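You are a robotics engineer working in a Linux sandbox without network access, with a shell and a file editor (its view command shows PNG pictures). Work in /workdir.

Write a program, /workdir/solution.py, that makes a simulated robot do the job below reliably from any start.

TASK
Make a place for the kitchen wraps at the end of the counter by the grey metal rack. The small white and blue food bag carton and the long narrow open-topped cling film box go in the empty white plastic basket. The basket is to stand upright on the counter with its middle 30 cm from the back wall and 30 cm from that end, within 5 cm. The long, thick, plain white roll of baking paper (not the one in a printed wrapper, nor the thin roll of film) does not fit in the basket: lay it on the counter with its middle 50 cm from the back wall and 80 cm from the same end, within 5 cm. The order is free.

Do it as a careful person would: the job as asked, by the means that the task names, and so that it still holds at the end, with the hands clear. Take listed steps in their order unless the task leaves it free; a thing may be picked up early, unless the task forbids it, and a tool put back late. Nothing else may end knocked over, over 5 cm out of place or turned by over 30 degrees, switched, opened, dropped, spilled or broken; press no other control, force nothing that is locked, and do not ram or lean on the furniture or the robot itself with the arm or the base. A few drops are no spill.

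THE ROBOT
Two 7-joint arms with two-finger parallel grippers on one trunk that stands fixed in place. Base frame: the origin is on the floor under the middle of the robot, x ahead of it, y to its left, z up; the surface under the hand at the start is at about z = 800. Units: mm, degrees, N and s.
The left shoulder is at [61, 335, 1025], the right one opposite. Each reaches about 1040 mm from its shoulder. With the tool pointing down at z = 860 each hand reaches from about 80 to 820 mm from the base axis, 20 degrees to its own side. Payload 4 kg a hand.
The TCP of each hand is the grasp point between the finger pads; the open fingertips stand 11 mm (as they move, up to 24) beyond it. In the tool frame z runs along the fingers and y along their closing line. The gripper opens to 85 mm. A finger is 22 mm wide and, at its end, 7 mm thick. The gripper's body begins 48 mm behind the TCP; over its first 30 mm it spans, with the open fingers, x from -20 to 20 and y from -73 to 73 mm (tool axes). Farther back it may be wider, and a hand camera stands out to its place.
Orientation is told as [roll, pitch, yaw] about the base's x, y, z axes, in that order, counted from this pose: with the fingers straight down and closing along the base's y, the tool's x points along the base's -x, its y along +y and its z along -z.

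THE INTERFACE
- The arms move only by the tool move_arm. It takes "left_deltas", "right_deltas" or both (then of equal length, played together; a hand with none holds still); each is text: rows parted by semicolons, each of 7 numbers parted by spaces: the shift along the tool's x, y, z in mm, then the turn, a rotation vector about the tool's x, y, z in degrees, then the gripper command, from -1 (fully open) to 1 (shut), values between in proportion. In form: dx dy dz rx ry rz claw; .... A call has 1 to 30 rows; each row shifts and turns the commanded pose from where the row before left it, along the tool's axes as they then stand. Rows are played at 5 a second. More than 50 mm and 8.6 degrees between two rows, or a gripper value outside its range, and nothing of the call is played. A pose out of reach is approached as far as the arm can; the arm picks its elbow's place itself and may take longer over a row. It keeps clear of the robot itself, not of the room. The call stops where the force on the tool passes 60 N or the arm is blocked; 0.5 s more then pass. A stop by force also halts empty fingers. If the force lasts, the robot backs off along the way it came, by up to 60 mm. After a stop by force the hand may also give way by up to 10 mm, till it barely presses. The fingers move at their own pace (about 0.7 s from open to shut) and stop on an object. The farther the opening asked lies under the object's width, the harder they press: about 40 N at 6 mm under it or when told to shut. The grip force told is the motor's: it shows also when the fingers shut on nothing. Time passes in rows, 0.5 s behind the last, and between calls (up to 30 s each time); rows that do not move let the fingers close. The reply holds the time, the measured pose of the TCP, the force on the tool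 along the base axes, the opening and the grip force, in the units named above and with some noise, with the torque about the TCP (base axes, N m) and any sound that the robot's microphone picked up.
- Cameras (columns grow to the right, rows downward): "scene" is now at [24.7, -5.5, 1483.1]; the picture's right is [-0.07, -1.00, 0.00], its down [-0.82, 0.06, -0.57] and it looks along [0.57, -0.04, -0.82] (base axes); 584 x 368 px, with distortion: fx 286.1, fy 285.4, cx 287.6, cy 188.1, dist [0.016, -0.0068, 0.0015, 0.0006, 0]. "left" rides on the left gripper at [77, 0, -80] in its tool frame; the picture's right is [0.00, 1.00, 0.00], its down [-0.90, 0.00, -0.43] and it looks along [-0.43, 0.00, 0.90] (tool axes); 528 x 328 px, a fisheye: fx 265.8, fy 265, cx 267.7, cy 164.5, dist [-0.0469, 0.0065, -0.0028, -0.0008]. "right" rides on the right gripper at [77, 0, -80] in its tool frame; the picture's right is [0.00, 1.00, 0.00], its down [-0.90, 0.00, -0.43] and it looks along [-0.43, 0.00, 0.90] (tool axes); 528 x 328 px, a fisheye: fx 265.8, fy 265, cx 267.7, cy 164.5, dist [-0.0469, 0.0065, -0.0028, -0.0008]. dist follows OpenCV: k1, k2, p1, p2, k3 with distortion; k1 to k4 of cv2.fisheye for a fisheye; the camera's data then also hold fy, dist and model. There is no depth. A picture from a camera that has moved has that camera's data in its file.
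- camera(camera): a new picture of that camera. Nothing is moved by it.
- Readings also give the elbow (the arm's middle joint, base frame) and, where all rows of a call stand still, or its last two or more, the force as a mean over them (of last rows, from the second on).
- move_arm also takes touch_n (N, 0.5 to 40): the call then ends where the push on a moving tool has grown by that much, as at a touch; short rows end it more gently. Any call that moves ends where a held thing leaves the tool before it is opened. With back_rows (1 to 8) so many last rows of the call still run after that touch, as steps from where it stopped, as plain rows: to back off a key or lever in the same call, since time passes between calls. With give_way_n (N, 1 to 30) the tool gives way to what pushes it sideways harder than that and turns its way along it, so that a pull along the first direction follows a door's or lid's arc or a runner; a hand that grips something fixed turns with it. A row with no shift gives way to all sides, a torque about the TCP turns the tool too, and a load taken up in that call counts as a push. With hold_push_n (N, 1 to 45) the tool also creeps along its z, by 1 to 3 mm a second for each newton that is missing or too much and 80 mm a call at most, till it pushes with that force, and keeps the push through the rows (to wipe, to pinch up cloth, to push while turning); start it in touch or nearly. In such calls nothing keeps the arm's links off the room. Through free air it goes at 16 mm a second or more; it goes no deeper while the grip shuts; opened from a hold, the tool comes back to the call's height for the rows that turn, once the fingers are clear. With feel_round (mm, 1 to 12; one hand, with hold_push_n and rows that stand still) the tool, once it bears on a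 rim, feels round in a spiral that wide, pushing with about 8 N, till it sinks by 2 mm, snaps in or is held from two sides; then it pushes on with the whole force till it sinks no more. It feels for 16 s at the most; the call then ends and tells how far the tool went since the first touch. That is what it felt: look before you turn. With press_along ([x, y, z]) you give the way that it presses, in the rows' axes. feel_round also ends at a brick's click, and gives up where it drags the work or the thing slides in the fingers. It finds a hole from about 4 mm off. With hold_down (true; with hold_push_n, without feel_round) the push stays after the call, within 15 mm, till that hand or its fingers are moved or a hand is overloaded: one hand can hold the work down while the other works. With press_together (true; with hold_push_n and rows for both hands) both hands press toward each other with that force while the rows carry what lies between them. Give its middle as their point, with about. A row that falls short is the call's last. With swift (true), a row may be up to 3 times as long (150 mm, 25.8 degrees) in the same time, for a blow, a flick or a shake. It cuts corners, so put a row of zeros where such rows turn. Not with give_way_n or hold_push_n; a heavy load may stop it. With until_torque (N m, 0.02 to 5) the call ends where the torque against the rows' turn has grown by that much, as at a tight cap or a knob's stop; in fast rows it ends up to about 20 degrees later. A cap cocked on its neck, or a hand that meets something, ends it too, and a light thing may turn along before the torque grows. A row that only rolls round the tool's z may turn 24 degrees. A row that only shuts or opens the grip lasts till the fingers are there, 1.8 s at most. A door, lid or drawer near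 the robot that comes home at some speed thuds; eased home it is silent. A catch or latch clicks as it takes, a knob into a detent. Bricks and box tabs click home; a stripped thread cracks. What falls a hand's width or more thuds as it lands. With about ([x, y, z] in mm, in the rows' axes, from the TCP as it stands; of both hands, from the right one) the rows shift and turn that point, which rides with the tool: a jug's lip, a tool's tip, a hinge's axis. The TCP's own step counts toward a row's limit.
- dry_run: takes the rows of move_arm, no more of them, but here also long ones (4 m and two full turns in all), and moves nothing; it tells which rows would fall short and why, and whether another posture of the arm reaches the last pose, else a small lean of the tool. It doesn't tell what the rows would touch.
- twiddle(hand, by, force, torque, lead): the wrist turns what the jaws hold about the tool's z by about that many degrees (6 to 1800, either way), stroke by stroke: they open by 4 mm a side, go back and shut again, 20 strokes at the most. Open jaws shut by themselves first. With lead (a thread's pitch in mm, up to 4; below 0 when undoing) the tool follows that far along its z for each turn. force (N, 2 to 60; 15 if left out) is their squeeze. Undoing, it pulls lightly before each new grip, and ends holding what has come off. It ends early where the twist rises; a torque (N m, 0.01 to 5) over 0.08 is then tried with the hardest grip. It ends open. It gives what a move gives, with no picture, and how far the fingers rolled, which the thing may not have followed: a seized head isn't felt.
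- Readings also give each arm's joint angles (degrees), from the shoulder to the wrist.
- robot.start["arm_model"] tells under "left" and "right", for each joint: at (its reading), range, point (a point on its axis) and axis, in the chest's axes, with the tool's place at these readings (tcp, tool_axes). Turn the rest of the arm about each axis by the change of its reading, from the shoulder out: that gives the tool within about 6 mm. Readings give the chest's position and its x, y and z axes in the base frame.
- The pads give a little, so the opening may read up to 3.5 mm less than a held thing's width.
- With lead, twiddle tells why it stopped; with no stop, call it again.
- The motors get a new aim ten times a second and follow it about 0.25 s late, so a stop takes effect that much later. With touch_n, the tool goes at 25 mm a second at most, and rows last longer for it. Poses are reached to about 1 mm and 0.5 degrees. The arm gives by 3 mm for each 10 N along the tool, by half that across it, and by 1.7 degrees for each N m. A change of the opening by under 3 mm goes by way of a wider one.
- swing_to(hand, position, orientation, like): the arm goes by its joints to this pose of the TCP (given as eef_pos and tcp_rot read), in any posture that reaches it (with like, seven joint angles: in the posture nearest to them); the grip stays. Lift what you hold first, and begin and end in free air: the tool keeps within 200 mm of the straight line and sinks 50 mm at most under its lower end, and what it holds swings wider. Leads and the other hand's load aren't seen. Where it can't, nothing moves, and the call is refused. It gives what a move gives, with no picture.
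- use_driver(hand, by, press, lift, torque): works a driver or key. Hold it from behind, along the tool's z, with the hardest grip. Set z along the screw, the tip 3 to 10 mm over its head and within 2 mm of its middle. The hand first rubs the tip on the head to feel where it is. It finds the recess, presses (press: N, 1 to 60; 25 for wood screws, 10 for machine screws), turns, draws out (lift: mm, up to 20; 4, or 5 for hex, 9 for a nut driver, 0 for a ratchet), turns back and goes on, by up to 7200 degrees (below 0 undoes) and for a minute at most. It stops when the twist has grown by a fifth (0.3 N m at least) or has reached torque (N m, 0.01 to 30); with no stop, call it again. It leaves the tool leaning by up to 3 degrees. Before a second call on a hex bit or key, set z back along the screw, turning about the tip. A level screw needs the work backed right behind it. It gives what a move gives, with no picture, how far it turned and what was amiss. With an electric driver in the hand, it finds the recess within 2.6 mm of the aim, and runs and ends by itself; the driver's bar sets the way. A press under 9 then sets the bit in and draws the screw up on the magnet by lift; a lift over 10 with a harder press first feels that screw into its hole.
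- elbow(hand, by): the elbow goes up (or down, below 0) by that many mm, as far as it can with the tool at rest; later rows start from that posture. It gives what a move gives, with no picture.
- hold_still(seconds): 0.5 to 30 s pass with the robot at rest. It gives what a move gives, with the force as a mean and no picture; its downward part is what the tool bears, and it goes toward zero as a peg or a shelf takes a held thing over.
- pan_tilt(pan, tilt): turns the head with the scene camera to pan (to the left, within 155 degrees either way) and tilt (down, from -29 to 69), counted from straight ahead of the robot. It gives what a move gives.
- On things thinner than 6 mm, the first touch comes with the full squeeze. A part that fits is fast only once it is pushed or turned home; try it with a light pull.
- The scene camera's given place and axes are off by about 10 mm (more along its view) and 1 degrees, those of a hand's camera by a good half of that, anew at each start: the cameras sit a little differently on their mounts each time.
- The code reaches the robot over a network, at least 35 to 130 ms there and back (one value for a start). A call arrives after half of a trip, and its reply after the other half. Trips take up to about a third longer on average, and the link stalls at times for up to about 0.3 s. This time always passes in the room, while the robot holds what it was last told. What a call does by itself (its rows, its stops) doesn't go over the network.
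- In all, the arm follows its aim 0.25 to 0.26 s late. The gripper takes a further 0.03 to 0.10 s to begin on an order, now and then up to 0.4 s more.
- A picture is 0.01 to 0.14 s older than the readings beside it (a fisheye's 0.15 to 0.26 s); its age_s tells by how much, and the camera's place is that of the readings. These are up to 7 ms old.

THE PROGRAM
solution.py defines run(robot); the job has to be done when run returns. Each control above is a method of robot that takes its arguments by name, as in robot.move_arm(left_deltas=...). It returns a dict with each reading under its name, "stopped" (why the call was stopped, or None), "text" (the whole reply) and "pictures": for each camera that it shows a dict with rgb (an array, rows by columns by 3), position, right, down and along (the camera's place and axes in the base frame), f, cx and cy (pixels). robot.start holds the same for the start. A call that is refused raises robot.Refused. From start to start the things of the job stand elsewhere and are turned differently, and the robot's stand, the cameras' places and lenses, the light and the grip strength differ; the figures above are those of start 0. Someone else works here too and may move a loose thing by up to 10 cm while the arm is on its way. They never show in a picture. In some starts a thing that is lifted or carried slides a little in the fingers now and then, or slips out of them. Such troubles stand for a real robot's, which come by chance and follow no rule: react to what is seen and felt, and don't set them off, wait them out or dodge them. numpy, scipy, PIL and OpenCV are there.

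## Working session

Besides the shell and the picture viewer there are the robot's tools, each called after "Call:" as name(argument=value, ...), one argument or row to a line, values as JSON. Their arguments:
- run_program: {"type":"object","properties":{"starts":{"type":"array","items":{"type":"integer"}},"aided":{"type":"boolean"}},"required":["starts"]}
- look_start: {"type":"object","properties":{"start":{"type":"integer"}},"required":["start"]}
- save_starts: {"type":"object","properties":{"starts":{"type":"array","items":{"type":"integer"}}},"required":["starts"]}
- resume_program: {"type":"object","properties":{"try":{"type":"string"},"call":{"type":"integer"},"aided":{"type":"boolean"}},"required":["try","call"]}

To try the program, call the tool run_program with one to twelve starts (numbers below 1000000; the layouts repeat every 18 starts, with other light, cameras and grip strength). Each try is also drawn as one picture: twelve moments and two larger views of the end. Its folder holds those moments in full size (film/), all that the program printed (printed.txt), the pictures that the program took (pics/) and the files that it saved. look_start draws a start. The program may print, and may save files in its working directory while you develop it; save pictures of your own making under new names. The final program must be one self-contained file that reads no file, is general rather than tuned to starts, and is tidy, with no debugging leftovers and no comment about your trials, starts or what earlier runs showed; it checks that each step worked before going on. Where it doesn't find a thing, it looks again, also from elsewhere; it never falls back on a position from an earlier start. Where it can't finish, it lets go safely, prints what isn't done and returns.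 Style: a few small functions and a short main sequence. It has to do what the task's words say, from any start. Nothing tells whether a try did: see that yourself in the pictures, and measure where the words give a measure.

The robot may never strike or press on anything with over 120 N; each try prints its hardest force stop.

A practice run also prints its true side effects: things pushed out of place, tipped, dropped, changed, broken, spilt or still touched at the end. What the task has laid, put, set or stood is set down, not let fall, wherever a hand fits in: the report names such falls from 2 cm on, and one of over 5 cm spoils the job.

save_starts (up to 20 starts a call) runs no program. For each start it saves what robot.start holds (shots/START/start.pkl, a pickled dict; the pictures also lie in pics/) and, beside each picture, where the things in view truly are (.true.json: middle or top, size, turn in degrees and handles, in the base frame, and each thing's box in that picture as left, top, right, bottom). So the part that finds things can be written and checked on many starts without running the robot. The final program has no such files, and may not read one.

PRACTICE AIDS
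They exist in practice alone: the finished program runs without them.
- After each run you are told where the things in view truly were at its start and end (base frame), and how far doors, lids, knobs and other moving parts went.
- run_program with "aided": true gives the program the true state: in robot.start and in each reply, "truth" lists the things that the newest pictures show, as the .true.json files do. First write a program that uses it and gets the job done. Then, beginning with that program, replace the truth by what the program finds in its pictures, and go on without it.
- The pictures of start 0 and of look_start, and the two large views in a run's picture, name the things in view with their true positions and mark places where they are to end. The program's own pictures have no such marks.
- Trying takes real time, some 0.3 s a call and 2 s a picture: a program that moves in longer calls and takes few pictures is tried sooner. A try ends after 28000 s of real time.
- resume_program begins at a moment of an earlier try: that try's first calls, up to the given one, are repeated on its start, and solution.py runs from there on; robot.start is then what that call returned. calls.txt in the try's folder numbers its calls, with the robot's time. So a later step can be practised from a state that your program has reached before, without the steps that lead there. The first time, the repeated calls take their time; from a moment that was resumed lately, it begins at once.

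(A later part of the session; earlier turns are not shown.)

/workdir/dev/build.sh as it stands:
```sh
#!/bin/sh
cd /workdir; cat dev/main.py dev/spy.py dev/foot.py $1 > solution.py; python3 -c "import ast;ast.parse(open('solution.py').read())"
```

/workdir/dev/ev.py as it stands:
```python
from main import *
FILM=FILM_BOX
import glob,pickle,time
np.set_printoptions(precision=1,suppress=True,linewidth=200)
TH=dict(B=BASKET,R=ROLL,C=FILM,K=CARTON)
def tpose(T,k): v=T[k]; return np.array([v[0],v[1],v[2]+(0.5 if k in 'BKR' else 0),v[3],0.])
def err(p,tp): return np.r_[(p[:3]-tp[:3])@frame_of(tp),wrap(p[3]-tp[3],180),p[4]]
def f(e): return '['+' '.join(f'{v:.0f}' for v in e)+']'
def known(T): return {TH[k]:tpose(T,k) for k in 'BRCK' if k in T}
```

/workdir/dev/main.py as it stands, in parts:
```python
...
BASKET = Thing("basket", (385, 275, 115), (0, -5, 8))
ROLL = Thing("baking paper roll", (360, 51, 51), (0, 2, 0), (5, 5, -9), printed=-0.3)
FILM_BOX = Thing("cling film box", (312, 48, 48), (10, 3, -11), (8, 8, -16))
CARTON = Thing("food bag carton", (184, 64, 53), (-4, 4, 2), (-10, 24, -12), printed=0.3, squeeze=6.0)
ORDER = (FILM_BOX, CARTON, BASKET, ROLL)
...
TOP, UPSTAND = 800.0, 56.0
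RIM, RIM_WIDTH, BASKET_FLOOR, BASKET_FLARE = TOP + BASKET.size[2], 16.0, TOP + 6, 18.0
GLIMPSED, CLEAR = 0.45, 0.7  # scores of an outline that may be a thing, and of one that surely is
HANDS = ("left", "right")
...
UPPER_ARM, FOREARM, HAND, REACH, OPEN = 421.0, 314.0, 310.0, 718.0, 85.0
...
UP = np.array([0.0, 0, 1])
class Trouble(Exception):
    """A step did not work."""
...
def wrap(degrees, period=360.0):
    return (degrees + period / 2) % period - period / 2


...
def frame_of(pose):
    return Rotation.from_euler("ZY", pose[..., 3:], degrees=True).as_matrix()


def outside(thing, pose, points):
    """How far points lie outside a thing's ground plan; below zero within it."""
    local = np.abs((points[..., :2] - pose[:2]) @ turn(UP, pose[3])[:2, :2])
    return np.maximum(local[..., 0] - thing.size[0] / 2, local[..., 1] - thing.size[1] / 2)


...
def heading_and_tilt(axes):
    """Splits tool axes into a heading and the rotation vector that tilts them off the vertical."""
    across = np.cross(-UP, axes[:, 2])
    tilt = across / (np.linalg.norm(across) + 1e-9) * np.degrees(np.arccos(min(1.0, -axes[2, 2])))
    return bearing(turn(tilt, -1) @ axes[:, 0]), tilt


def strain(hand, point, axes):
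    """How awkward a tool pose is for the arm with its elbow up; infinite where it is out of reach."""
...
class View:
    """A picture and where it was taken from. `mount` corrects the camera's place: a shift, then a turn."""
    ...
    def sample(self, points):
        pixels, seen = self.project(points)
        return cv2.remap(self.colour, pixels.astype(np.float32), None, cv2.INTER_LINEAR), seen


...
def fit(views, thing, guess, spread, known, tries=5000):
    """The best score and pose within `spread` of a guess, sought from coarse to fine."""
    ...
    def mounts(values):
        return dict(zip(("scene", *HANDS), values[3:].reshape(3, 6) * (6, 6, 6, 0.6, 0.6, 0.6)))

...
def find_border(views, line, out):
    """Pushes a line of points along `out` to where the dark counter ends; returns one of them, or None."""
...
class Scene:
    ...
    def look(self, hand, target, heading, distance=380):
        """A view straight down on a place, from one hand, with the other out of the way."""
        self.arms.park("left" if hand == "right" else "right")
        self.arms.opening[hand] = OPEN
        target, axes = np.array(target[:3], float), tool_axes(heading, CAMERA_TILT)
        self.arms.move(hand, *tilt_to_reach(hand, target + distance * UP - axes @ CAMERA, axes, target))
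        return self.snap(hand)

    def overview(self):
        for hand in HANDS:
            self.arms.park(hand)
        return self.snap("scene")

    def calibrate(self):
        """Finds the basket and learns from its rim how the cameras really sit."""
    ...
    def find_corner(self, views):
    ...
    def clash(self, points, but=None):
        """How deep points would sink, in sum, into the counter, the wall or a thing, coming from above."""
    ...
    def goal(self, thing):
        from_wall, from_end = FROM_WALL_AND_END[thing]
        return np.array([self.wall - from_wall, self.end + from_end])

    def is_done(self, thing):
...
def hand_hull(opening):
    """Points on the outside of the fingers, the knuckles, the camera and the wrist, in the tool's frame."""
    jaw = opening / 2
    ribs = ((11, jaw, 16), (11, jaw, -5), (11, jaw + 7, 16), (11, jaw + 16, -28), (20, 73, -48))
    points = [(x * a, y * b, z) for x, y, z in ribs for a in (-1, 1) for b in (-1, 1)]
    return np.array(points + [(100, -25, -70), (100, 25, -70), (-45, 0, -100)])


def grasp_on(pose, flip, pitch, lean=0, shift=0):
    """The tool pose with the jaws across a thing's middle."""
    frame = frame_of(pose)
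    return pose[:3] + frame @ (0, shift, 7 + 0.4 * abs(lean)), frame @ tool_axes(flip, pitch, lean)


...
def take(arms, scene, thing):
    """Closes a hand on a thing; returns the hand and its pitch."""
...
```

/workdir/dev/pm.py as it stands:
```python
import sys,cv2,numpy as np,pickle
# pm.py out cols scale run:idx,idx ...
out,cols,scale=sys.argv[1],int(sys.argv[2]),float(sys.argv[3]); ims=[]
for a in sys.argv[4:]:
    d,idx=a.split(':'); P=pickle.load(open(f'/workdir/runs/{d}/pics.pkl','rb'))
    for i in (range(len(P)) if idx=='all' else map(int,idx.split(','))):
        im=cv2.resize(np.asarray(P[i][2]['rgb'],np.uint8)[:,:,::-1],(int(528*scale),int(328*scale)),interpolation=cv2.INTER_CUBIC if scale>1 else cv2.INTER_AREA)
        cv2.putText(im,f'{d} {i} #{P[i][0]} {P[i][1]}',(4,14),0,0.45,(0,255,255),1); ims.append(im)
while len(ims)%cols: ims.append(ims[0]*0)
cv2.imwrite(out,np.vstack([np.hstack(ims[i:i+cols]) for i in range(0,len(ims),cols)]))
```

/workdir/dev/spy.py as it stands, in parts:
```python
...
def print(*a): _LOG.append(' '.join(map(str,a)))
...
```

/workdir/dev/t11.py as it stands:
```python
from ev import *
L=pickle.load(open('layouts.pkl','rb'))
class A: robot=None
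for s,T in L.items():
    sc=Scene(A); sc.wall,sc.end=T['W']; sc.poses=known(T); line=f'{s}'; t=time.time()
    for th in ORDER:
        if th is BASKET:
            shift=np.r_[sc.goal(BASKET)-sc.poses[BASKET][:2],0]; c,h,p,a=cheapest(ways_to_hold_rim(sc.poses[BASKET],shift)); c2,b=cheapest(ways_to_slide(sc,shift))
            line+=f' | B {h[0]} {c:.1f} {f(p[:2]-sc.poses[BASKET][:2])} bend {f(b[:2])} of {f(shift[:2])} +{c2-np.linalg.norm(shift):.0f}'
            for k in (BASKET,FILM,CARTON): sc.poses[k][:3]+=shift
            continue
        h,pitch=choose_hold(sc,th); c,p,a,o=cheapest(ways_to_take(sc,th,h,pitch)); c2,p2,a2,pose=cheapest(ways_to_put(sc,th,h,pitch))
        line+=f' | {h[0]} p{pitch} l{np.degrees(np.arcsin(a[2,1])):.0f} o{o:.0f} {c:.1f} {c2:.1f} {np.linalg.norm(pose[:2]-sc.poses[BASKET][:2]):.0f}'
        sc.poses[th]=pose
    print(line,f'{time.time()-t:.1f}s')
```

```bash
cd /workdir; grep -v "hold\|came" runs/009_start0/log.txt | sed -e 's/ q\[[^]]*\]//' | cut -c1-220 | sed -n 1,75p
```

```text
#1 1.1 pan_ 
#2 6.6 swin l p[259 600 1150] r[0 0 -180] F[0.2 0.2 0.8] T[0.00 0.05 -0.01] o85.1 g0.0 
#3 12.2 swin r p[260 -540 1151] r[0 0 180] F[-0.5 0.3 0.2] T[-0.01 0.01 0.02] o85.1 g0.0 
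   FIT B n1 [400 700 25 100 0] 0.90 [458 -107 859 1 0] err[10 1 2 1]
#6 17.1 move r p[441 -76 1129] r[-0 25 120] F[0.3 -0.8 -1.2] T[0.01 0.03 0.03] o85.1 g0.0 
#9 22.6 move r p[440 -137 1135] r[0 25 -120] F[-0.1 -0.1 0.0] T[-0.01 0.04 0.01] o85.1 g0.1 
#12 29.3 swin r p[260 -540 1150] r[0 0 180] F[0.8 -0.5 0.1] T[0.01 0.01 0.00] o85.1 g0.1 
#13 33.9 move l p[441 -74 1134] r[-0 25 120] F[0.1 0.0 0.7] T[0.02 -0.03 -0.03] o85.1 g0.1 
#16 40.2 move l p[416 -114 1129] r[7 22 -117] F[-0.2 0.3 -0.2] T[0.01 -0.04 0.04] o85.1 g0.0 
   FIT B n1 [60 60 35 6 3] 0.91 [462 -108 854 1 -1] err[14 -0 -3 1]
   FIT B n1 [60 60 35 6 3] 0.73 [447 -106 851 1 0] err[-1 2 -6 1]
   FIT B n1 [60 60 35 6 3] 0.73 [447 -111 851 0 -0] err[-1 -3 -6 0]
   FIT B n1 [60 60 35 6 3] 0.73 [453 -98 860 0 0] err[5 10 3 0]
   FIT B n1 [60 60 35 6 3] 0.72 [440 -108 861 1 1] err[-8 -0 4 1]
   FIT_MOUNTS 0.17 {'scene': [3.6, 0.6, -18.5, -0.6, -0.3, 0.1], 'left': [8.8, -6.7, 2.2, 0.0, -0.1, -0.1], 'right': [0.2, -3.2, -8.2, -0.1, -0.2, 0.3]}
#19 45.5 move l p[342 420 1166] r[0 25 180] F[0.1 -0.7 -0.7] T[0.01 0.02 0.02] o85.1 g0.1 
#22 50.0 move l p[645 232 1163] r[-0 25 -180] F[0.4 0.1 0.0] T[0.02 0.03 0.01] o85.1 g0.1 
#25 57.0 swin l p[259 600 1150] r[-0 -0 -180] F[1.1 -0.2 0.9] T[0.02 0.01 0.03] o85.1 g0.1 
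#26 60.6 move r p[682 -419 1164] r[-0 25 180] F[0.3 -0.3 -0.2] T[0.02 0.01 -0.03] o85.1 g0.0 
#29 64.2 move r p[666 -81 1166] r[0 25 -180] F[0.8 0.3 -0.7] T[0.00 0.02 -0.02] o85.1 g0.0 
#32 68.2 move r p[424 -107 1162] r[-0 25 -180] F[-1.0 -0.4 0.5] T[0.02 0.00 0.00] o85.1 g0.1 
#35 75.0 swin r p[261 -540 1150] r[-0 0 -180] F[-0.2 0.0 0.0] T[-0.03 0.01 -0.01] o85.1 g0.1 
   FIND_CORNER [1001 -697] (1000.0, -700.0)
   FIT B n6 [370 650 0 100 0] 0.91 [449 -110 858 1 0] err[1 -2 0 1]
   FIT R n6 [370 650 0 100 0] 0.83 [751 163 826 -25 0] err[-1 3 0 0]
   FIT R n6 [100 100 0 100 0] 0.35 [416 -36 832 -0 0] err[-221 -320 6 25]
   FIT C n6 [370 650 0 100 0] 0.87 [442 445 824 19 0] err[1 1 0 0]
   FIT C n6 [100 100 0 100 0] 0.38 [473 -203 830 1 0] err[-180 -622 6 -18]
   FIT K n6 [370 650 0 100 0] 0.96 [760 -45 826 -91 0] err[2 -1 0 -0]
   FIT K n6 [100 100 0 100 0] 0.39 [395 -109 832 90 0] err[-69 363 6 1]
   CHOOSE_HOLD ('left', 0)
#38 89.9 move l p[409 434 1067] r[0 25 -161] F[-0.3 0.1 -0.1] T[0.00 0.03 0.03] o85.1 g0.0 
   FIT C n1 [120 120 0 30 0] 0.94 [442 444 824 19 0] err[0 -1 0 -0]
#41 92.9 move l p[441 443 954] r[0 -0 -161] F[0.0 0.0 -0.5] T[-0.01 -0.01 -0.01] o85.1 g0.1 
#42 98.5 move l p[444 444 829] r[-0 0 -161] F[-0.4 0.7 1.3] T[0.01 0.00 -0.05] o85.1 g0.1 
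#43 99.9 move l p[443 443 829] r[0 0 -162] F[-1.3 -1.0 -1.0] T[0.00 -0.11 0.04] o48.2 g15.6 C(441, 443, 824, 19, 0) 
#44 101.7 move l p[443 443 972] r[0 0 -162] F[0.0 -0.2 -2.2] T[0.03 -0.01 -0.02] o48.2 g15.2 C(441, 442, 966, 19, 0) 
#45 105.7 move l p[451 -73 966] r[-0 -0 -179] F[0.1 0.0 -2.9] T[-0.01 0.04 0.00] o48.2 g14.8 C(449, -73, 961, 1, 1) 
   FIT B n2 [120 120 0 30 0] 0.81 [450 -107 858 0 0] err[2 1 0 0]
#50 114.7 move l p[449 -70 837] r[0 -0 -180] F[0.3 0.2 -3.3] T[-0.08 0.07 -0.09] o48.2 g15.4 C(447, -70, 832, 0, 1) B(447, -108, 857, 0, 0) STOP stopped in row 4 (left hand): the force on the tool changed by as much as w
#51 115.7 move l p[449 -70 837] r[0 -0 -180] F[-0.9 0.7 0.0] T[0.02 -0.01 0.00] o58.8 g0.0 
#52 117.3 move l p[448 -71 984] r[0 -0 -180] F[0.1 0.1 0.1] T[0.00 -0.01 -0.03] o58.8 g0.0 
#53 118.9 move l p[414 -70 1105] r[-0 25 -180] F[-0.2 -0.5 -0.3] T[0.02 -0.01 0.03] o85.2 g0.1 
   FIT B n1 [120 120 0 30 0] 0.76 [448 -108 858 1 0] err[1 0 0 1]
   FIT C n1 [120 120 0 30 0] 0.74 [447 -73 830 2 0] err[0 -3 -2 2]
   CHOOSE_HOLD ('right', 30)
#56 128.1 swin l p[260 600 1150] r[0 -0 -180] F[-0.2 0.0 0.6] T[0.03 0.01 0.02] o85.2 g0.1 
#57 131.7 move r p[732 -93 1063] r[7 28 -88] F[-0.3 -0.7 0.6] T[0.03 0.05 0.03] o85.1 g0.0 
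   FIT K n1 [120 120 0 30 0] 1.14 [760 -46 826 -91 0] err[1 -1 0 -0]
#60 134.4 move r p[761 -45 953] r[4 32 -90] F[-0.2 0.3 1.0] T[0.00 0.06 0.04] o85.1 g0.1 
#61 139.8 move r p[759 -44 835] r[0 30 -91] F[0.3 0.1 -0.7] T[-0.01 0.00 0.01] o85.1 g0.0 
#62 141.1 move r p[759 -44 836] r[0 30 -91] F[0.9 0.2 0.3] T[0.00 -0.01 -0.03] o63.2 g6.2 
#63 142.9 move r p[758 -46 974] r[6 32 -89] F[-0.6 0.2 -0.5] T[-0.02 0.03 0.02] o63.2 g6.1 K(759, -48, 965, 89, 5) 
#64 147.7 move r p[449 -72 977] r[-0 30 0] F[-0.3 -0.3 0.6] T[0.00 0.00 0.00] o63.2 g6.5 K(451, -72, 968, -179, 0) 
   FIT B n2 [120 120 0 30 0] 0.84 [450 -107 858 0 0] err[3 1 0 0]
#69 154.9 move r p[450 -70 891] r[0 30 1] F[0.5 0.1 0.6] T[-0.02 0.02 0.05] o62.8 g9.0 K(452, -70, 882, -179, 1) STOP stopped in row 4 (right hand): the force on the tool changed by as much as was asked; the commanded po
#70 156.3 move r p[448 -70 974] r[0 30 1] F[1.0 -0.3 -0.2] T[0.01 -0.02 0.02] o62.8 g8.9 K(450, -70, 965, -179, 0) 
#71 161.1 move r p[761 -46 977] r[6 32 -89] F[0.1 -0.4 -0.4] T[0.03 0.02 0.00] o62.8 g8.8 K(762, -48, 968, 89, 6) 
#72 167.9 move r p[760 -45 835] r[1 30 -91] F[0.2 -0.9 0.9] T[-0.05 0.04 -0.01] o62.8 g9.4 K(760, -47, 827, 88, 0) STOP stopped in row 5 (right hand): the force on the tool changed by as much as was asked; the commanded 
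Looking again: the food bag carton did not get down to its place.
#73 168.9 move r p[760 -45 835] r[1 30 -91] F[0.2 0.9 -0.6] T[-0.01 0.01 -0.02] o73.8 g0.0 K(760, -47, 826, 88, 0) 
#74 170.5 move r p[760 -44 986] r[6 32 -88] F[-0.3 0.7 -0.2] T[0.04 0.00 -0.01] o73.8 g0.1 
#75 174.3 swin r p[260 -540 1150] r[0 0 180] F[-0.9 0.5 0.5] T[0.02 0.00 0.03] o73.8 g0.1 
#76 176.1 move l p[347 454 1164] r[-0 25 -155] F[-1.3 0.2 0.0] T[0.05 -0.03 0.00] o85.2 g0.1 
#79 179.9 move l p[648 267 1165] r[-0 25 -155] F[-0.8 0.1 0.7] T[-0.01 0.00 0.00] o85.2 g0.1 
#82 187.2 swin l p[260 600 1150] r[-0 0 -180] F[0.5 -0.4 1.6] T[0.06 0.00 -0.03] o85.2 g0.1 
#83 190.2 move r p[688 -385 1165] r[0 25 -155] F[-0.6 -0.3 -0.7] T[0.01 0.03 0.00] o85.1 g0.1 
#86 193.8 move r p[666 -46 1167] r[0 25 -155] F[-0.5 -0.2 0.1] T[-0.04 0.03 0.01] o85.1 g0.0 
#89 197.1 move r p[420 -72 1164] r[-0 25 -155] F[-0.1 -0.3 0.2] T[-0.03 0.02 0.01] o85.1 g0.0 
#92 202.3 swin r p[261 -540 1150] r[0 0 -180] F[-1.1 0.0 -0.1] T[0.00 0.01 0.01] o85.1 g0.0 
   FIT B n6 [370 650 0 100 0] 0.94 [447 -108 858 0 0] err[-0 -0 0 0]
   FIT R n6 [370 650 0 100 0] 0.80 [752 162 826 -25 0] err[-1 2 0 0]
   FIT R n6 [100 100 0 100 0] 0.41 [475 -70 832 0 0] err[-153 -325 6 25]
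   FIT C n6 [370 650 0 100 0] 0.76 [448 -70 824 1 0] err[1 -0 -8 1]
   FIT C n6 [100 100 0 100 0] 0.73 [447 -70 830 1 0] err[0 0 -2 1]
```

```bash
cd /workdir; cat > dev/ctx.sh <<'EOF'
#!/bin/sh
# ctx.sh run pattern before after
grep -v " hold $\| came [a-z]* $" /workdir/runs/$1/log.txt | sed -e 's/ q\[[^]]*\]//' -e 's/ T\[[^]]*\]//' -e 's/stopped in row//' -e 's/the force on the tool changed.*/touch/' -e 's/ move / /'| cut -c1-190 | grep -B${3:-4} -A${4:-1} -E "$2"
EOF
chmod +x dev/ctx.sh; dev/ctx.sh 009_start0 "beside" 4 0; echo; dev/ctx.sh 009_start1 "slipped" 6 0;echo; dev/ctx.sh 009_start2 "slipped" 3 0
```

```text
#267 612.6 l p[719 177 1068] r[0 25 156] F[0.3 -0.6 -0.6] o85.2 g0.1 
   FIT R n1 [120 120 0 30 0] 0.98 [752 160 826 -25 0] err[1 0 0 0]
#270 616.2 l p[754 161 957] r[0 10 155] F[0.0 -0.1 0.1] o85.2 g0.2 
#271 621.4 l p[753 161 862] r[-1 11 155] F[-1.0 0.2 3.3] o85.7 g0.8 R(782, 208, 825, 3, 180) STOP  4 (left hand): touch
Looking again: the fingers did not get down beside the baking paper roll.

   FIT K n1 [120 120 0 30 0] 1.09 [854 124 826 -100 0] err[-1 1 0 -0]
#99 219.7 l p[851 126 955] r[-26 9 76] F[0.9 -0.1 -0.5] o85.0 g0.0 
#100 225.5 l p[848 125 844] r[-24 9 76] F[-0.1 0.4 -0.1] o85.0 g0.1 
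#101 226.5 l p[848 125 846] r[-25 9 76] F[0.2 0.1 2.2] o71.5 g21.1 K(853, 125, 827, 80, 0) 
#102 228.3 l p[850 124 984] r[-26 9 76] F[0.4 0.4 -0.5] o71.5 g21.0 K(856, 124, 965, 80, 2) 
#103 230.3 l p[684 131 987] r[-16 11 84] F[-0.6 -0.3 1.2] o61.1 g0.0 K(837, 124, 826, 82, 0) STOP  7 (left hand): the held thing left the tool; the commanded pose is now the measured one hea
Looking again: the food bag carton slipped out.
--
#162 366.1 l p[781 182 1052] r[-22 24 70] F[-0.1 0.4 -0.5] o85.0 g0.1 
   FIT K n1 [120 120 0 30 0] 1.09 [855 124 826 81 0] err[-1 1 0 0]
#165 368.8 l p[850 126 953] r[-25 10 77] F[0.8 -0.2 0.7] o85.0 g0.1 
#166 374.5 l p[851 122 843] r[-24 9 77] F[-0.8 0.6 -0.6] o85.0 g0.0 
#167 376.3 l p[851 122 844] r[-24 9 78] F[-0.2 -1.3 2.6] o71.8 g21.7 K(856, 124, 826, 81, 0) 
#168 378.3 l p[851 122 982] r[-26 9 77] F[0.5 -0.2 0.3] o61.3 g0.0 K(866, 122, 826, 81, 0) STOP  6 (left hand): the held thing left the tool; the commanded pose is now the measured one
Looking again: the food bag carton slipped out.
--
#252 574.4 l p[697 158 834] r[0 10 -108] F[0.0 0.7 3.2] o50.9 g7.2 R(696, 156, 826, 72, 0) 
#253 575.3 l p[697 158 834] r[0 10 -108] F[0.1 0.6 2.3] o50.9 g10.8 R(696, 156, 825, 72, 0) 
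#254 576.6 l p[697 158 834] r[0 10 -108] F[0.3 -0.1 2.6] o50.9 g13.6 
#255 577.9 l p[697 158 834] r[0 10 -108] F[-0.1 -0.3 2.5] o50.9 g22.9 
#256 579.1 l p[697 157 868] r[0 10 -108] F[0.4 -0.8 -2.8] o50.9 g22.9 R(697, 155, 860, 72, 0) 
#257 581.5 l p[673 156 870] r[-3 5 -144] F[0.5 -0.5 -0.1] o43.7 g0.0 R(675, 160, 825, 59, 23) STOP  9 (left hand): the held thing left the tool; the commanded pose is now the measured one
Looking again: the baking paper roll slipped out.

#42 99.4 l p[371 357 831] r[-0 10 44] F[-0.8 0.7 -0.1] o85.0 g0.0 
#43 101.0 l p[371 357 831] r[0 10 44] F[-1.8 0.0 -0.3] o48.2 g16.5 C(370, 356, 824, -136, 0) 
#44 103.2 l p[370 358 970] r[0 10 44] F[-0.3 -0.2 -0.3] o45.4 g0.1 C(373, 353, 824, -136, 0) STOP  6 (left hand): the held thing left the tool; the commanded pose is now the measured one
Looking again: the cling film box slipped out.
--
#128 288.6 r p[716 -112 834] r[0 10 -176] F[-1.0 -0.3 2.0] o63.1 g6.8 K(715, -112, 826, -176, 0) 
#129 290.3 r p[716 -112 974] r[0 10 -176] F[-0.3 0.1 -0.8] o62.7 g8.4 K(714, -112, 965, -176, 0) 
#130 292.6 r p[580 -65 972] r[0 8 -140] F[-0.3 0.8 1.9] o61.0 g0.1 K(657, -96, 826, -161, 0) STOP  9 (right hand): the held thing left the tool; the commanded pose is now the measured one he
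Looking again: the food bag carton slipped out.
--
#157 355.9 r p[658 -95 835] r[0 10 -160] F[-0.2 -0.3 -1.7] o85.3 g0.0 
#158 357.9 r p[658 -95 836] r[-0 10 -160] F[-0.4 -0.3 2.4] o63.2 g6.7 K(656, -95, 826, -160, 0) 
#159 360.1 r p[656 -94 974] r[-0 10 -160] F[0.4 -0.1 0.4] o61.0 g0.1 K(657, -95, 826, -160, 0) STOP  6 (right hand): the held thing left the tool; the commanded pose is now the measured one
Looking again: the food bag carton slipped out.
--
#284 641.5 l p[735 129 831] r[0 10 -177] F[0.6 0.4 -0.2] o50.9 g24.2 
#285 642.7 l p[734 129 866] r[0 10 -177] F[0.4 -0.8 -2.7] o50.9 g24.4 R(732, 129, 861, -176, 0) 
#286 645.3 l p[468 105 866] r[0 10 -176] F[0.3 -0.2 0.5] o46.3 g0.1 R(584, 120, 825, -176, 22) STOP  10 (left hand): the held thing left the tool; the commanded pose is now the measured one
Looking again: the baking paper roll slipped out.
--
#313 702.4 l p[585 123 832] r[-0 10 -176] F[0.2 -0.7 0.0] o50.7 g16.8 R(584, 123, 826, -175, 23) 
#314 703.5 l p[585 123 867] r[-0 10 -176] F[-0.5 0.5 -3.1] o50.7 g16.1 R(584, 123, 860, -175, 23) 
#315 706.0 l p[452 105 867] r[-0 10 -176] F[-0.4 -0.2 -0.4] o48.4 g0.1 R(480, 102, 826, -176, 2) STOP  5 (left hand): the held thing left the tool; the commanded pose is now the measured one
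Looking again: the baking paper roll slipped out.
```

```bash
cd /workdir; dev/ctx.sh 009_start1 "to its place" 11 0 | head -12; echo; dev/ctx.sh 009_start1 "o19\.|o18\." 2 3; echo;  dev/ctx.sh 009_start1 "Not in" 36 0 | head -16
```

```text
   FIT K n1 [120 120 0 30 0] 1.09 [842 125 826 -99 0] err[-1 1 0 0]
#62 134.1 l p[838 127 953] r[-24 9 77] F[0.6 0.1 -0.7] o85.5 g0.1 
#63 139.0 l p[836 128 844] r[-24 9 77] F[-0.6 0.2 -0.5] o85.5 g0.1 
#64 140.0 l p[836 128 846] r[-25 9 77] F[-0.6 -0.6 1.7] o71.9 g21.0 K(841, 127, 827, 80, 0) 
#65 141.9 l p[838 126 982] r[-24 9 77] F[-0.5 0.5 -0.4] o71.8 g20.3 K(842, 125, 963, 80, 0) 
#66 145.9 l p[452 137 985] r[-0 10 97] F[0.7 -0.1 -1.4] o65.3 g8.7 K(449, 136, 953, 96, 10) 
   FIT B n2 [120 120 0 30 0] 0.88 [416 135 858 -83 0] err[-0 -1 0 1]
#71 151.9 l p[452 137 919] r[-0 10 97] F[0.1 -0.1 -0.3] o65.1 g8.3 K(449, 136, 887, 96, 10) STOP  3 (left hand): touch
#72 153.2 l p[455 138 987] r[0 10 97] F[-0.7 0.1 0.2] o65.1 g8.7 K(452, 137, 955, 96, 10) 
#73 156.5 l p[833 129 985] r[-25 9 77] F[-0.2 -0.1 -0.4] o65.1 g8.5 K(843, 127, 955, 80, 15) 
#74 162.4 l p[836 128 864] r[-25 9 77] F[0.2 0.2 -0.1] o65.1 g8.5 K(847, 126, 834, 80, 15) STOP  5 (left hand): touch
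Looking again: the food bag carton did not get down to its place.

#230 524.1 r p[277 102 963] r[19 14 -79] F[0.2 0.0 -0.3] o55.3 g0.1 
#231 527.5 r p[295 120 898] r[19 14 -79] F[-0.2 0.6 -0.3] o55.3 g0.0 
#232 529.5 r p[294 120 898] r[19 14 -79] F[0.2 -0.2 0.0] o18.7 g19.4 B(418, 135, 858, -84, 0) 
   FIT B n2 [120 120 0 30 0] 0.62 [417 136 858 96 0] err[-1 -1 -0 -0]
#237 533.0 r p[292 122 901] r[18 14 -79] F[0.2 0.0 -1.8] o18.7 g18.8 C(452, 140, 833, 96, 1) B(415, 136, 860, -84, 1) 
#238 538.3 r p[364 -268 900] r[19 14 -79] F[0.7 1.4 -1.4] o19.7 g17.3 C(523, -244, 833, 98, 1) B(487, -249, 859, -82, 1) 
#239 542.3 r p[647 -365 899] r[19 14 -79] F[0.6 1.2 -0.9] o19.0 g17.9 C(806, -341, 833, 98, 1) B(769, -346, 859, -82, 1) 
#240 543.4 r p[647 -365 898] r[18 14 -79] F[-1.0 1.6 -0.3] o19.0 g18.0 C(806, -341, 832, 98, 1) B(770, -346, 859, -82, 1) 
#241 544.6 r p[647 -365 898] r[18 14 -80] F[1.0 -0.3 -0.7] o55.3 g0.0 C(806, -341, 832, 98, 0) B(769, -347, 857, -82, 0) 
#242 546.0 r p[648 -365 985] r[18 14 -80] F[-0.3 0.4 0.4] o55.3 g0.0 
#243 551.9 r p[704 -314 1144] r[-13 26 90] F[0.8 -1.1 1.0] o85.2 g0.1 

   FIT B n6 [370 650 0 100 0] 0.75 [770 -349 858 -82 0] err[2 1 0 0]
   FIT R n6 [370 650 0 100 0] 0.83 [676 160 826 59 0] err[1 -1 0 0]
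   FIT R n6 [100 100 0 100 0] 0.54 [810 -367 832 -82 0] err[-382 -387 6 39]
   FIT C n6 [370 650 0 100 0] 0.75 [806 -342 824 -82 0] err[-1 -0 -8 0]
   FIT C n6 [100 100 0 100 0] 0.77 [806 -342 830 98 0] err[-1 0 -2 0]
   FIT K n6 [370 650 0 100 0] 0.84 [865 123 826 -98 0] err[1 1 0 1]
   FIT K n6 [100 100 0 100 0] 0.30 [870 -301 832 11 0] err[-417 -71 6 -70]
   CHOOSE_HOLD ('left', 10)
#279 628.6 l p[659 131 1067] r[0 25 -120] F[0.1 -0.5 -0.4] o85.3 g0.1 
   FIT R n1 [120 120 0 30 0] 0.93 [674 160 826 59 0] err[-1 1 0 0]
#282 631.3 l p[672 162 955] r[0 10 -121] F[-0.3 -0.2 0.6] o85.3 g0.0 
#283 637.5 l p[673 158 836] r[-0 10 -121] F[0.2 0.3 0.4] o85.3 g0.0 
#284 639.2 l p[673 158 836] r[0 10 -121] F[0.1 0.8 0.6] o51.2 g6.9 R(674, 160, 826, 59, 23) 
#285 640.2 l p[673 158 836] r[0 10 -121] F[0.3 -0.1 -0.1] o51.2 g11.4 R(674, 160, 825, 59, 23) 
#286 641.5 l p[673 158 836] r[0 10 -121] F[0.8 0.1 -0.4] o51.2 g14.2 
#287 643.5 l p[674 157 869] r[-0 10 -121] F[-0.1 0.7 -2.7] o51.2 g13.3 R(675, 159, 858, 59, 23) 
```

```bash
cd /workdir/dev; grep -h "FIND_CORNER\|FIT_MOUNTS" ../runs/009_*/log.txt; cat >> ev.py <<'EOF'
def load(d):
    P=pickle.load(open(f'../runs/{d}/pics.pkl','rb')); M=pickle.load(open(f'../runs/{d}/mounts.pkl','rb'))
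    return P,lambda i:View(P[i][1],P[i][2],M[P[i][1]])
EOF
cat > t12.py <<'EOF'
from ev import *
import sys
for d in sys.argv[1:]:
    P,V=load(d); W,E=P[13][3]['W']; line=d
    for idx in ([9],[10],[11],[12],[13],[8,9,10,11,12],[8,9,10,11,12,13]):
        vs=[V(i) for i in idx]
        w=find_border(vs,np.linspace((650,-500,856),(650,0,856)),np.r_[1,0,0]); e=find_border(vs,np.linspace((W-500,-300,800),(W-50,-300,800)),np.r_[0,-1,0])
        line+=f" | {w[0]-W if w is not None else None} {e[1]-E if e is not None else None}"
    print(line)
EOF
python3 t12.py 009_start0 009_start1 009_start2; python3 pm.py m0.png 3 1 009_start1:8,9,10,11,12,13
```

```text
   FIT_MOUNTS 0.17 {'scene': [3.6, 0.6, -18.5, -0.6, -0.3, 0.1], 'left': [8.8, -6.7, 2.2, 0.0, -0.1, -0.1], 'right': [0.2, -3.2, -8.2, -0.1, -0.2, 0.3]}
   FIND_CORNER [1001 -697] (1000.0, -700.0)
   FIT_MOUNTS 0.21 {'scene': [-0.3, 13.3, 1.2, 0.4, 0.3, -0.8], 'left': [5.3, -0.4, 3.3, -0.5, 0.3, -1.3], 'right': [-0.4, 0.3, -3.8, 0.6, 0.3, 0.1]}
   FIND_CORNER [1070 -651] (1050.0, -650.0)
   FIT_MOUNTS 0.33 {'scene': [-4.3, -2.4, 8.5, 0.2, 0.3, -1.0], 'left': [1.1, -0.3, -8.6, -0.9, 0.4, -0.4], 'right': [2.4, 1.4, -4.8, 0.3, -0.8, 0.6]}
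   FIND_CORNER [952 -694] (950.0, -700.0)
009_start0 | 1.0 None | 1.0 3.0 | 3.0 1.0 | None 3.0 | 1.0 6.0 | 2.0 2.0 | 1.0 3.0
009_start1 | None None | -60.0 0.0 | -61.0 None | None None | 21.0 -13.0 | -62.0 0.0 | 20.0 -1.0
009_start2 | 2.0 None | 2.0 3.0 | 2.0 None | None None | 3.0 10.0 | 2.0 5.0 | 2.0 6.0
```

View /workdir/dev/m0.png

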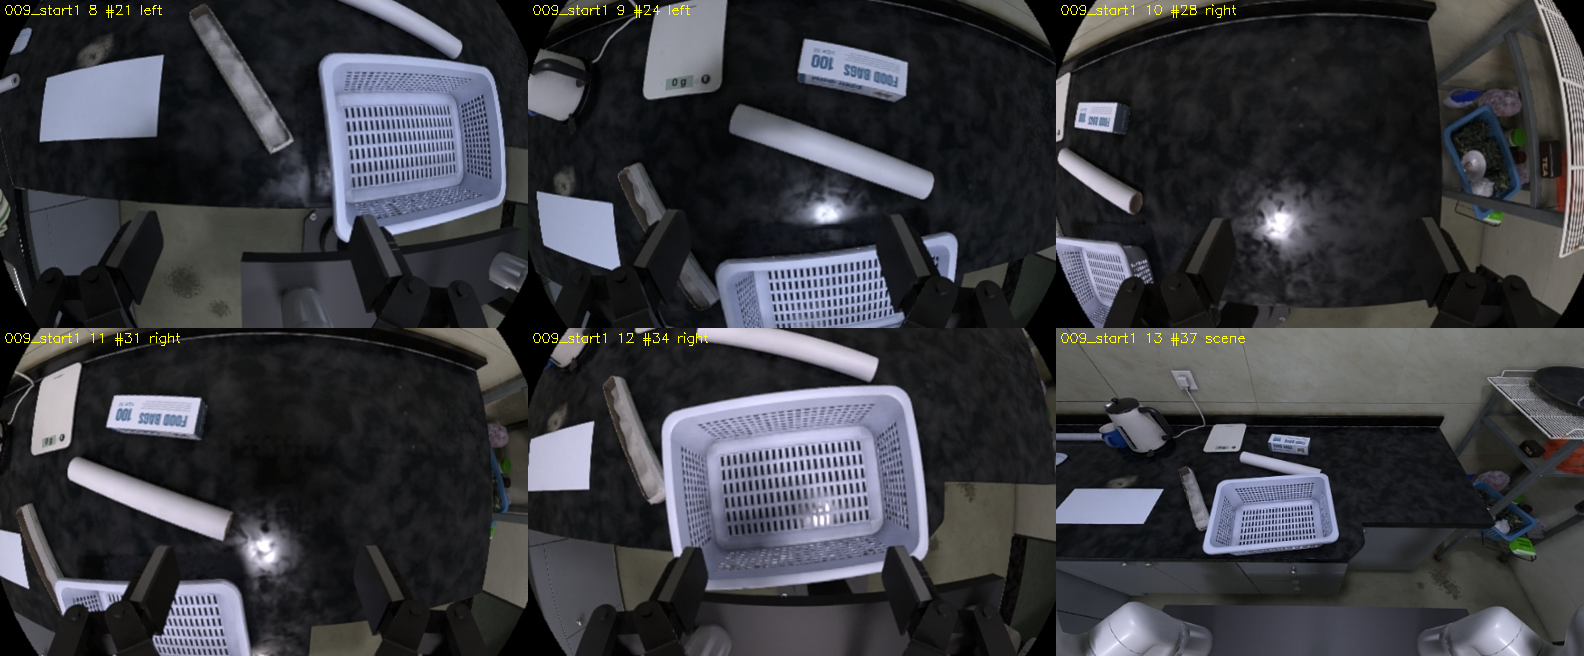

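```bash
cd /workdir/dev; cat > ed.py <<'EOF'
def edit(*pairs,path='/workdir/dev/main.py'):
    s=open(path).read()
    for a,b in pairs:
        if isinstance(a,tuple):
            i=s.index(a[0]); j=s.index(a[1],i); s=s[:i]+b+s[j:]
        else:
            assert s.count(a)==1,(s.count(a),a); s=s.replace(a,b)
    open(path,'w').write(s)
EOF
python3 - <<'EOF'
from ed import edit
edit(
('(0, 2, 0), (5, 5, -9), printed','(0, 2, 0), printed'),
('("left", 680, 230), ("right", 720, -420), ("right", 700, -80))','("left", 720, 220), ("right", 720, -120))'),
('''        before = np.max([view.sample(points - back * out)[0] for back in (4, 30, 60, 90)], 0)
''','''        beyond = np.minimum(beyond, view.sample(points + 16 * out)[0])
        before = np.max([view.sample(points - back * out)[0] for back in (4, 30, 60, 90)], 0)
'''),
(('    taken = sum(','    return (votes'),'''    taken = sum((outside(other, pose, poses) < 0) & (abs(poses[:, 2] - pose[2]) < 25)
                for other, pose in known.items() if other is not thing and BASKET not in (thing, other))
'''),
(('    def find_corner','    def survey'),'''    def find_corner(self):
        """Finds the back wall and the end of the counter by the rack."""
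        for x, y in ((780, -450), (820, -400), (720, -500)):
            views = [self.look("right", (x, y, TOP), heading, 420) for heading in (0, -50)] + [self.overview()]
            wall = find_border(views, np.linspace((650, -550, TOP + UPSTAND), (650, -100, TOP + UPSTAND)), np.r_[1, 0, 0])
            if wall is not None:
                line = np.linspace((wall[0] - 500, -300, TOP), (wall[0] - 50, -300, TOP))
                end = find_border(views, line, np.r_[0, -1, 0])
                if end is not None:
                    self.wall, self.end = wall[0], end[1]
                    return
        raise Trouble("the back wall and the end of the counter were not seen")

    def search(self, views, thing):
        """Seeks a thing on the counter and in the basket; failing that, propped on something."""
        def seek(handicap, guess, spread, tries=5000):
            score, pose = fit(views, thing, guess, spread, self.poses, tries)
            return handicap - score, pose

        half, boxed = thing.size[2] / 2, thing in CONTENTS and BASKET in self.poses
        found = [seek(0, (self.wall - 400, self.end + 750, TOP + half, 0, 0), (370, 650, 0, 100, 0), 40000)]
        if boxed:
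            x, y = self.poses[BASKET][:2]
            found.append(seek(-0.05, (x, y, BASKET_FLOOR + half, 0, 0), (90, 90, 0, 100, 0)))
        if thing is not BASKET and -cheapest(found)[0] < CLEAR:
            found.append(seek(0.08, cheapest(found)[1] + (0, 0, 30, 0, 0), (50, 50, 30, 15, 30)))
            if boxed:
                found.append(seek(0.08, (x, y, TOP + 85, 0, 0), (300, 300, 60, 100, 70), 100000))
        cost, pose = cheapest(found)
        return -cost, pose

'''),
('''        if self.wall is None:
            self.wall, self.end = self.find_corner(views)
''',''),
('        scene.calibrate()\n','        scene.calibrate()\n        scene.find_corner()\n'),
('for hand in ("right", "left") for heading','for hand in HANDS for heading'),
('ORDER = (FILM_BOX, CARTON, BASKET, ROLL)','CONTENTS = (FILM_BOX, CARTON)\nORDER = (*CONTENTS, BASKET, ROLL)'),
('''def cheapest(options):
    return min(options, key=lambda option: option[0])


''',''),
('def turn(axis','''def cheapest(options):
    return min(options, key=lambda option: option[0])


def turn(axis'''),
(('def ways_to_take','def ways_to_hold_rim'),'''def ways_to_take(scene, thing, hand, pitch, lean):
    """Yields (cost, point, axes, opening)."""
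    for flip, shift, opening in itertools.product((0, 180), (0, -5, 5, -10, 10), (OPEN, thing.size[1] + 14)):
        point, axes = grasp_on(scene.poses[thing], flip, pitch, lean, shift)
        cost = strain(hand, point + 25 * UP, axes) + abs(shift) / 10 + (OPEN - opening) / 20
        yield cost + scene.clash(point + hand_hull(opening) @ axes.T) / 5, point, axes, opening


def ways_to_put(scene, thing, hand, pitch, lean):
    """Yields (cost, point, axes, the thing's pose)."""
    if thing in CONTENTS:
        basket = scene.poses[BASKET]
        places = [(abs(side) / 20, np.r_[basket[:2] + side * frame_of(basket)[:2, 1], BASKET_FLOOR, basket[3], 0])
                  for side in (-37, 37, -48, 48)]
    else:
        yaw = scene.poses[thing][3]
        places = [(abs(spin) / 30, np.r_[scene.goal(thing), TOP, yaw + spin, 0]) for spin in range(-80, 81, 20)]
    underside = np.array(list(itertools.product((-0.45, 0, 0.45), (-0.5, 0, 0.5), (-0.5,)))) * thing.size
    taken_at = heading_and_tilt(cheapest(ways_to_take(scene, thing, hand, pitch, lean))[2])[0]
    for (cost, place), flip in itertools.product(places, (0, 180)):
        pose = place + (0, 0, thing.size[2] / 2, 0, 0)
        point, axes = grasp_on(pose, flip, pitch, lean)
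        hull = np.r_[point + hand_hull(thing.size[1] + 4) @ axes.T, pose[:3] + underside @ frame_of(pose).T]
        cost += strain(hand, point, axes) + strain(hand, point + 120 * UP, axes) + abs(wrap(pose[3] + flip - taken_at)) / 150
        yield cost + scene.clash(hull, but=thing) / 5, point, axes, pose


def choose_hold(scene, thing):
    """The hand, pitch and lean that suit both taking a thing and putting it in its place."""
    def cost_of(hold):
        ways = cheapest(ways_to_take(scene, thing, *hold))[0] + cheapest(ways_to_put(scene, thing, *hold))[0]
        return ways + ((hold[1] - 20) / 25) ** 2 + abs(hold[2]) / 3

    holds = itertools.product(HANDS, range(-10, 51, 10), (0, -12, 12, -24, 24))
    cost, hold = cheapest((cost_of(hold), hold) for hold in holds)
    if cost == np.inf:
        raise Trouble(f"the {thing.name} is out of reach")
    return hold


'''),
('returns the hand and its pitch','returns the hold chosen'),
('''        hand, pitch = choose_hold(scene, thing)
        axes = cheapest(ways_to_take(scene, thing, hand, pitch))[2]''','''        hand, _, lean = hold = choose_hold(scene, thing)
        axes = cheapest(ways_to_take(scene, thing, *hold))[2]'''),
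('= cheapest(ways_to_take(scene, thing, hand, pitch))\n','= cheapest(ways_to_take(scene, thing, *hold))\n'),
('''    for opening in np.arange(thing.size[1] - 3, 35, -1.5):
''','''    width = thing.size[1] + abs(lean) / 3
    for opening in np.arange(width - thing.squeeze / 2, thing.size[2] - 14, -1.5):
'''),
('    return hand, pitch\n\n\ndef lower','    return hold\n\n\ndef lower'),
('    hand, pitch = take(arms, scene, thing)','    hand, _, _ = hold = take(arms, scene, thing)'),
('thing is ROLL and scene.is_done(BASKET)','thing is ROLL and all(map(scene.is_done, (*CONTENTS, BASKET)))'),
('ways_to_put(scene, thing, hand, pitch))[1:3]','ways_to_put(scene, thing, *hold))[1:3]'),
('ways_to_put(scene, thing, hand, pitch))\n','ways_to_put(scene, thing, *hold))\n'),
('scene.set_down - {ROLL} & scene.poses.keys():\n        scene.poses[thing][:3] += shift','[BASKET, *filter(scene.is_done, CONTENTS)]:\n        scene.poses[thing][:3] += shift'),
('dict.fromkeys(ORDER, 5)','dict.fromkeys(ORDER, 8)'),
)
EOF
sed -i 's/h,pitch=choose_hold(sc,th)/h,pitch,lean=choose_hold(sc,th)/; s/th,h,pitch))/th,h,pitch,lean))/g; s/ bend {f(b\[:2\])} of {f(shift\[:2\])}//' t11.py; python3 t11.py | cut -c1-150; ./build.sh
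```

```text
0 | l p0 l0 o85 0.1 3.4 37 | r p10 l12 o85 0.5 2.9 37 | B r 1.3 [0 -124] +-0 | l p10 l0 o85 0.3 0.2 539 3.2s
1 | l p10 l0 o85 0.2 3.0 37 | l p0 l24 o85 1.1 3.1 37 | B r 4.6 [-124 -13] +89 | l p10 l0 o85 0.4 0.5 539 3.1s
2 | l p10 l0 o85 1.4 2.7 37 | r p10 l0 o85 0.1 3.5 37 | B r 1.2 [-16 -179] +0 | l p10 l0 o85 0.2 0.5 539 3.3s
3 | l p10 l0 o85 1.4 3.5 37 | r p10 l0 o85 0.1 3.4 37 | B r 4.3 [-111 57] +-0 | l p10 l0 o85 0.1 0.6 539 3.4s
4 | l p0 l0 o85 0.3 3.1 37 | l p10 l0 o85 0.4 3.6 37 | B r 4.3 [0 -180] +0 | l p10 l0 o85 0.0 0.3 539 3.3s
5 | l p10 l0 o85 0.5 3.0 37 | r p10 l0 o85 0.6 2.3 37 | B r 2.8 [-25 -178] +0 | l p20 l0 o85 0.4 0.8 539 3.4s
6 | l p-10 l0 o85 0.9 3.1 37 | l p20 l0 o85 1.4 2.9 37 | B r -0.0 [-19 -179] +0 | l p10 l0 o85 0.1 0.5 539 3.2s
7 | l p10 l0 o85 0.2 2.9 37 | r p10 l0 o85 0.5 3.6 37 | B r 0.5 [0 -180] +66 | l p10 l0 o85 0.6 0.5 539 3.5s
8 | l p0 l0 o85 1.0 2.6 37 | l p30 l0 o85 0.7 7.2 37 | B r 0.1 [-4 -124] +-0 | l p10 l0 o85 0.3 0.3 539 3.3s
9 | l p10 l0 o85 2.6 3.3 37 | r p10 l0 o85 0.1 3.9 37 | B r 1.4 [0 -180] +0 | l p0 l0 o85 0.1 0.1 539 3.7s
10 | l p0 l0 o85 0.0 2.4 37 | l p30 l0 o85 0.6 7.2 37 | B r -0.1 [-19 -123] +0 | l p10 l0 o85 0.0 0.3 539 3.4s
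11 | l p10 l0 o85 1.2 2.4 37 | r p30 l0 o85 0.8 6.0 37 | B r 1.4 [-0 -180] +138 | l p10 l0 o85 0.3 0.2 539 3.4s
12 | l p0 l0 o85 1.3 3.4 37 | r p20 l0 o85 0.4 4.1 37 | B r 0.2 [-19 -123] +0 | l p10 l0 o85 0.0 0.6 539 3.5s
13 | l p0 l0 o85 0.3 2.3 37 | l p20 l0 o85 0.5 4.5 37 | B r 1.8 [60 -109] +0 | l p10 l0 o85 0.1 0.3 539 3.3s
14 | l p10 l0 o85 0.1 3.1 37 | r p20 l0 o85 0.7 3.2 37 | B r 0.7 [0 -180] +-0 | l p10 l0 o85 0.3 0.1 539 3.0s
15 | l p10 l0 o85 1.1 3.1 37 | r p30 l0 o85 0.8 6.0 37 | B r 3.7 [-123 -17] +0 | l p10 l0 o85 0.0 0.4 539 3.1s
16 | l p10 l0 o85 0.5 2.7 37 | r p30 l0 o85 0.3 5.6 37 | B r 3.8 [-123 -17] +63 | r p20 l0 o85 0.7 0.6 539 3.4s
17 | l p0 l0 o85 0.5 2.4 37 | l p30 l0 o85 0.5 6.6 37 | B r 0.4 [15 -124] +0 | l p10 l0 o85 0.2 0.3 539 3.3s
```

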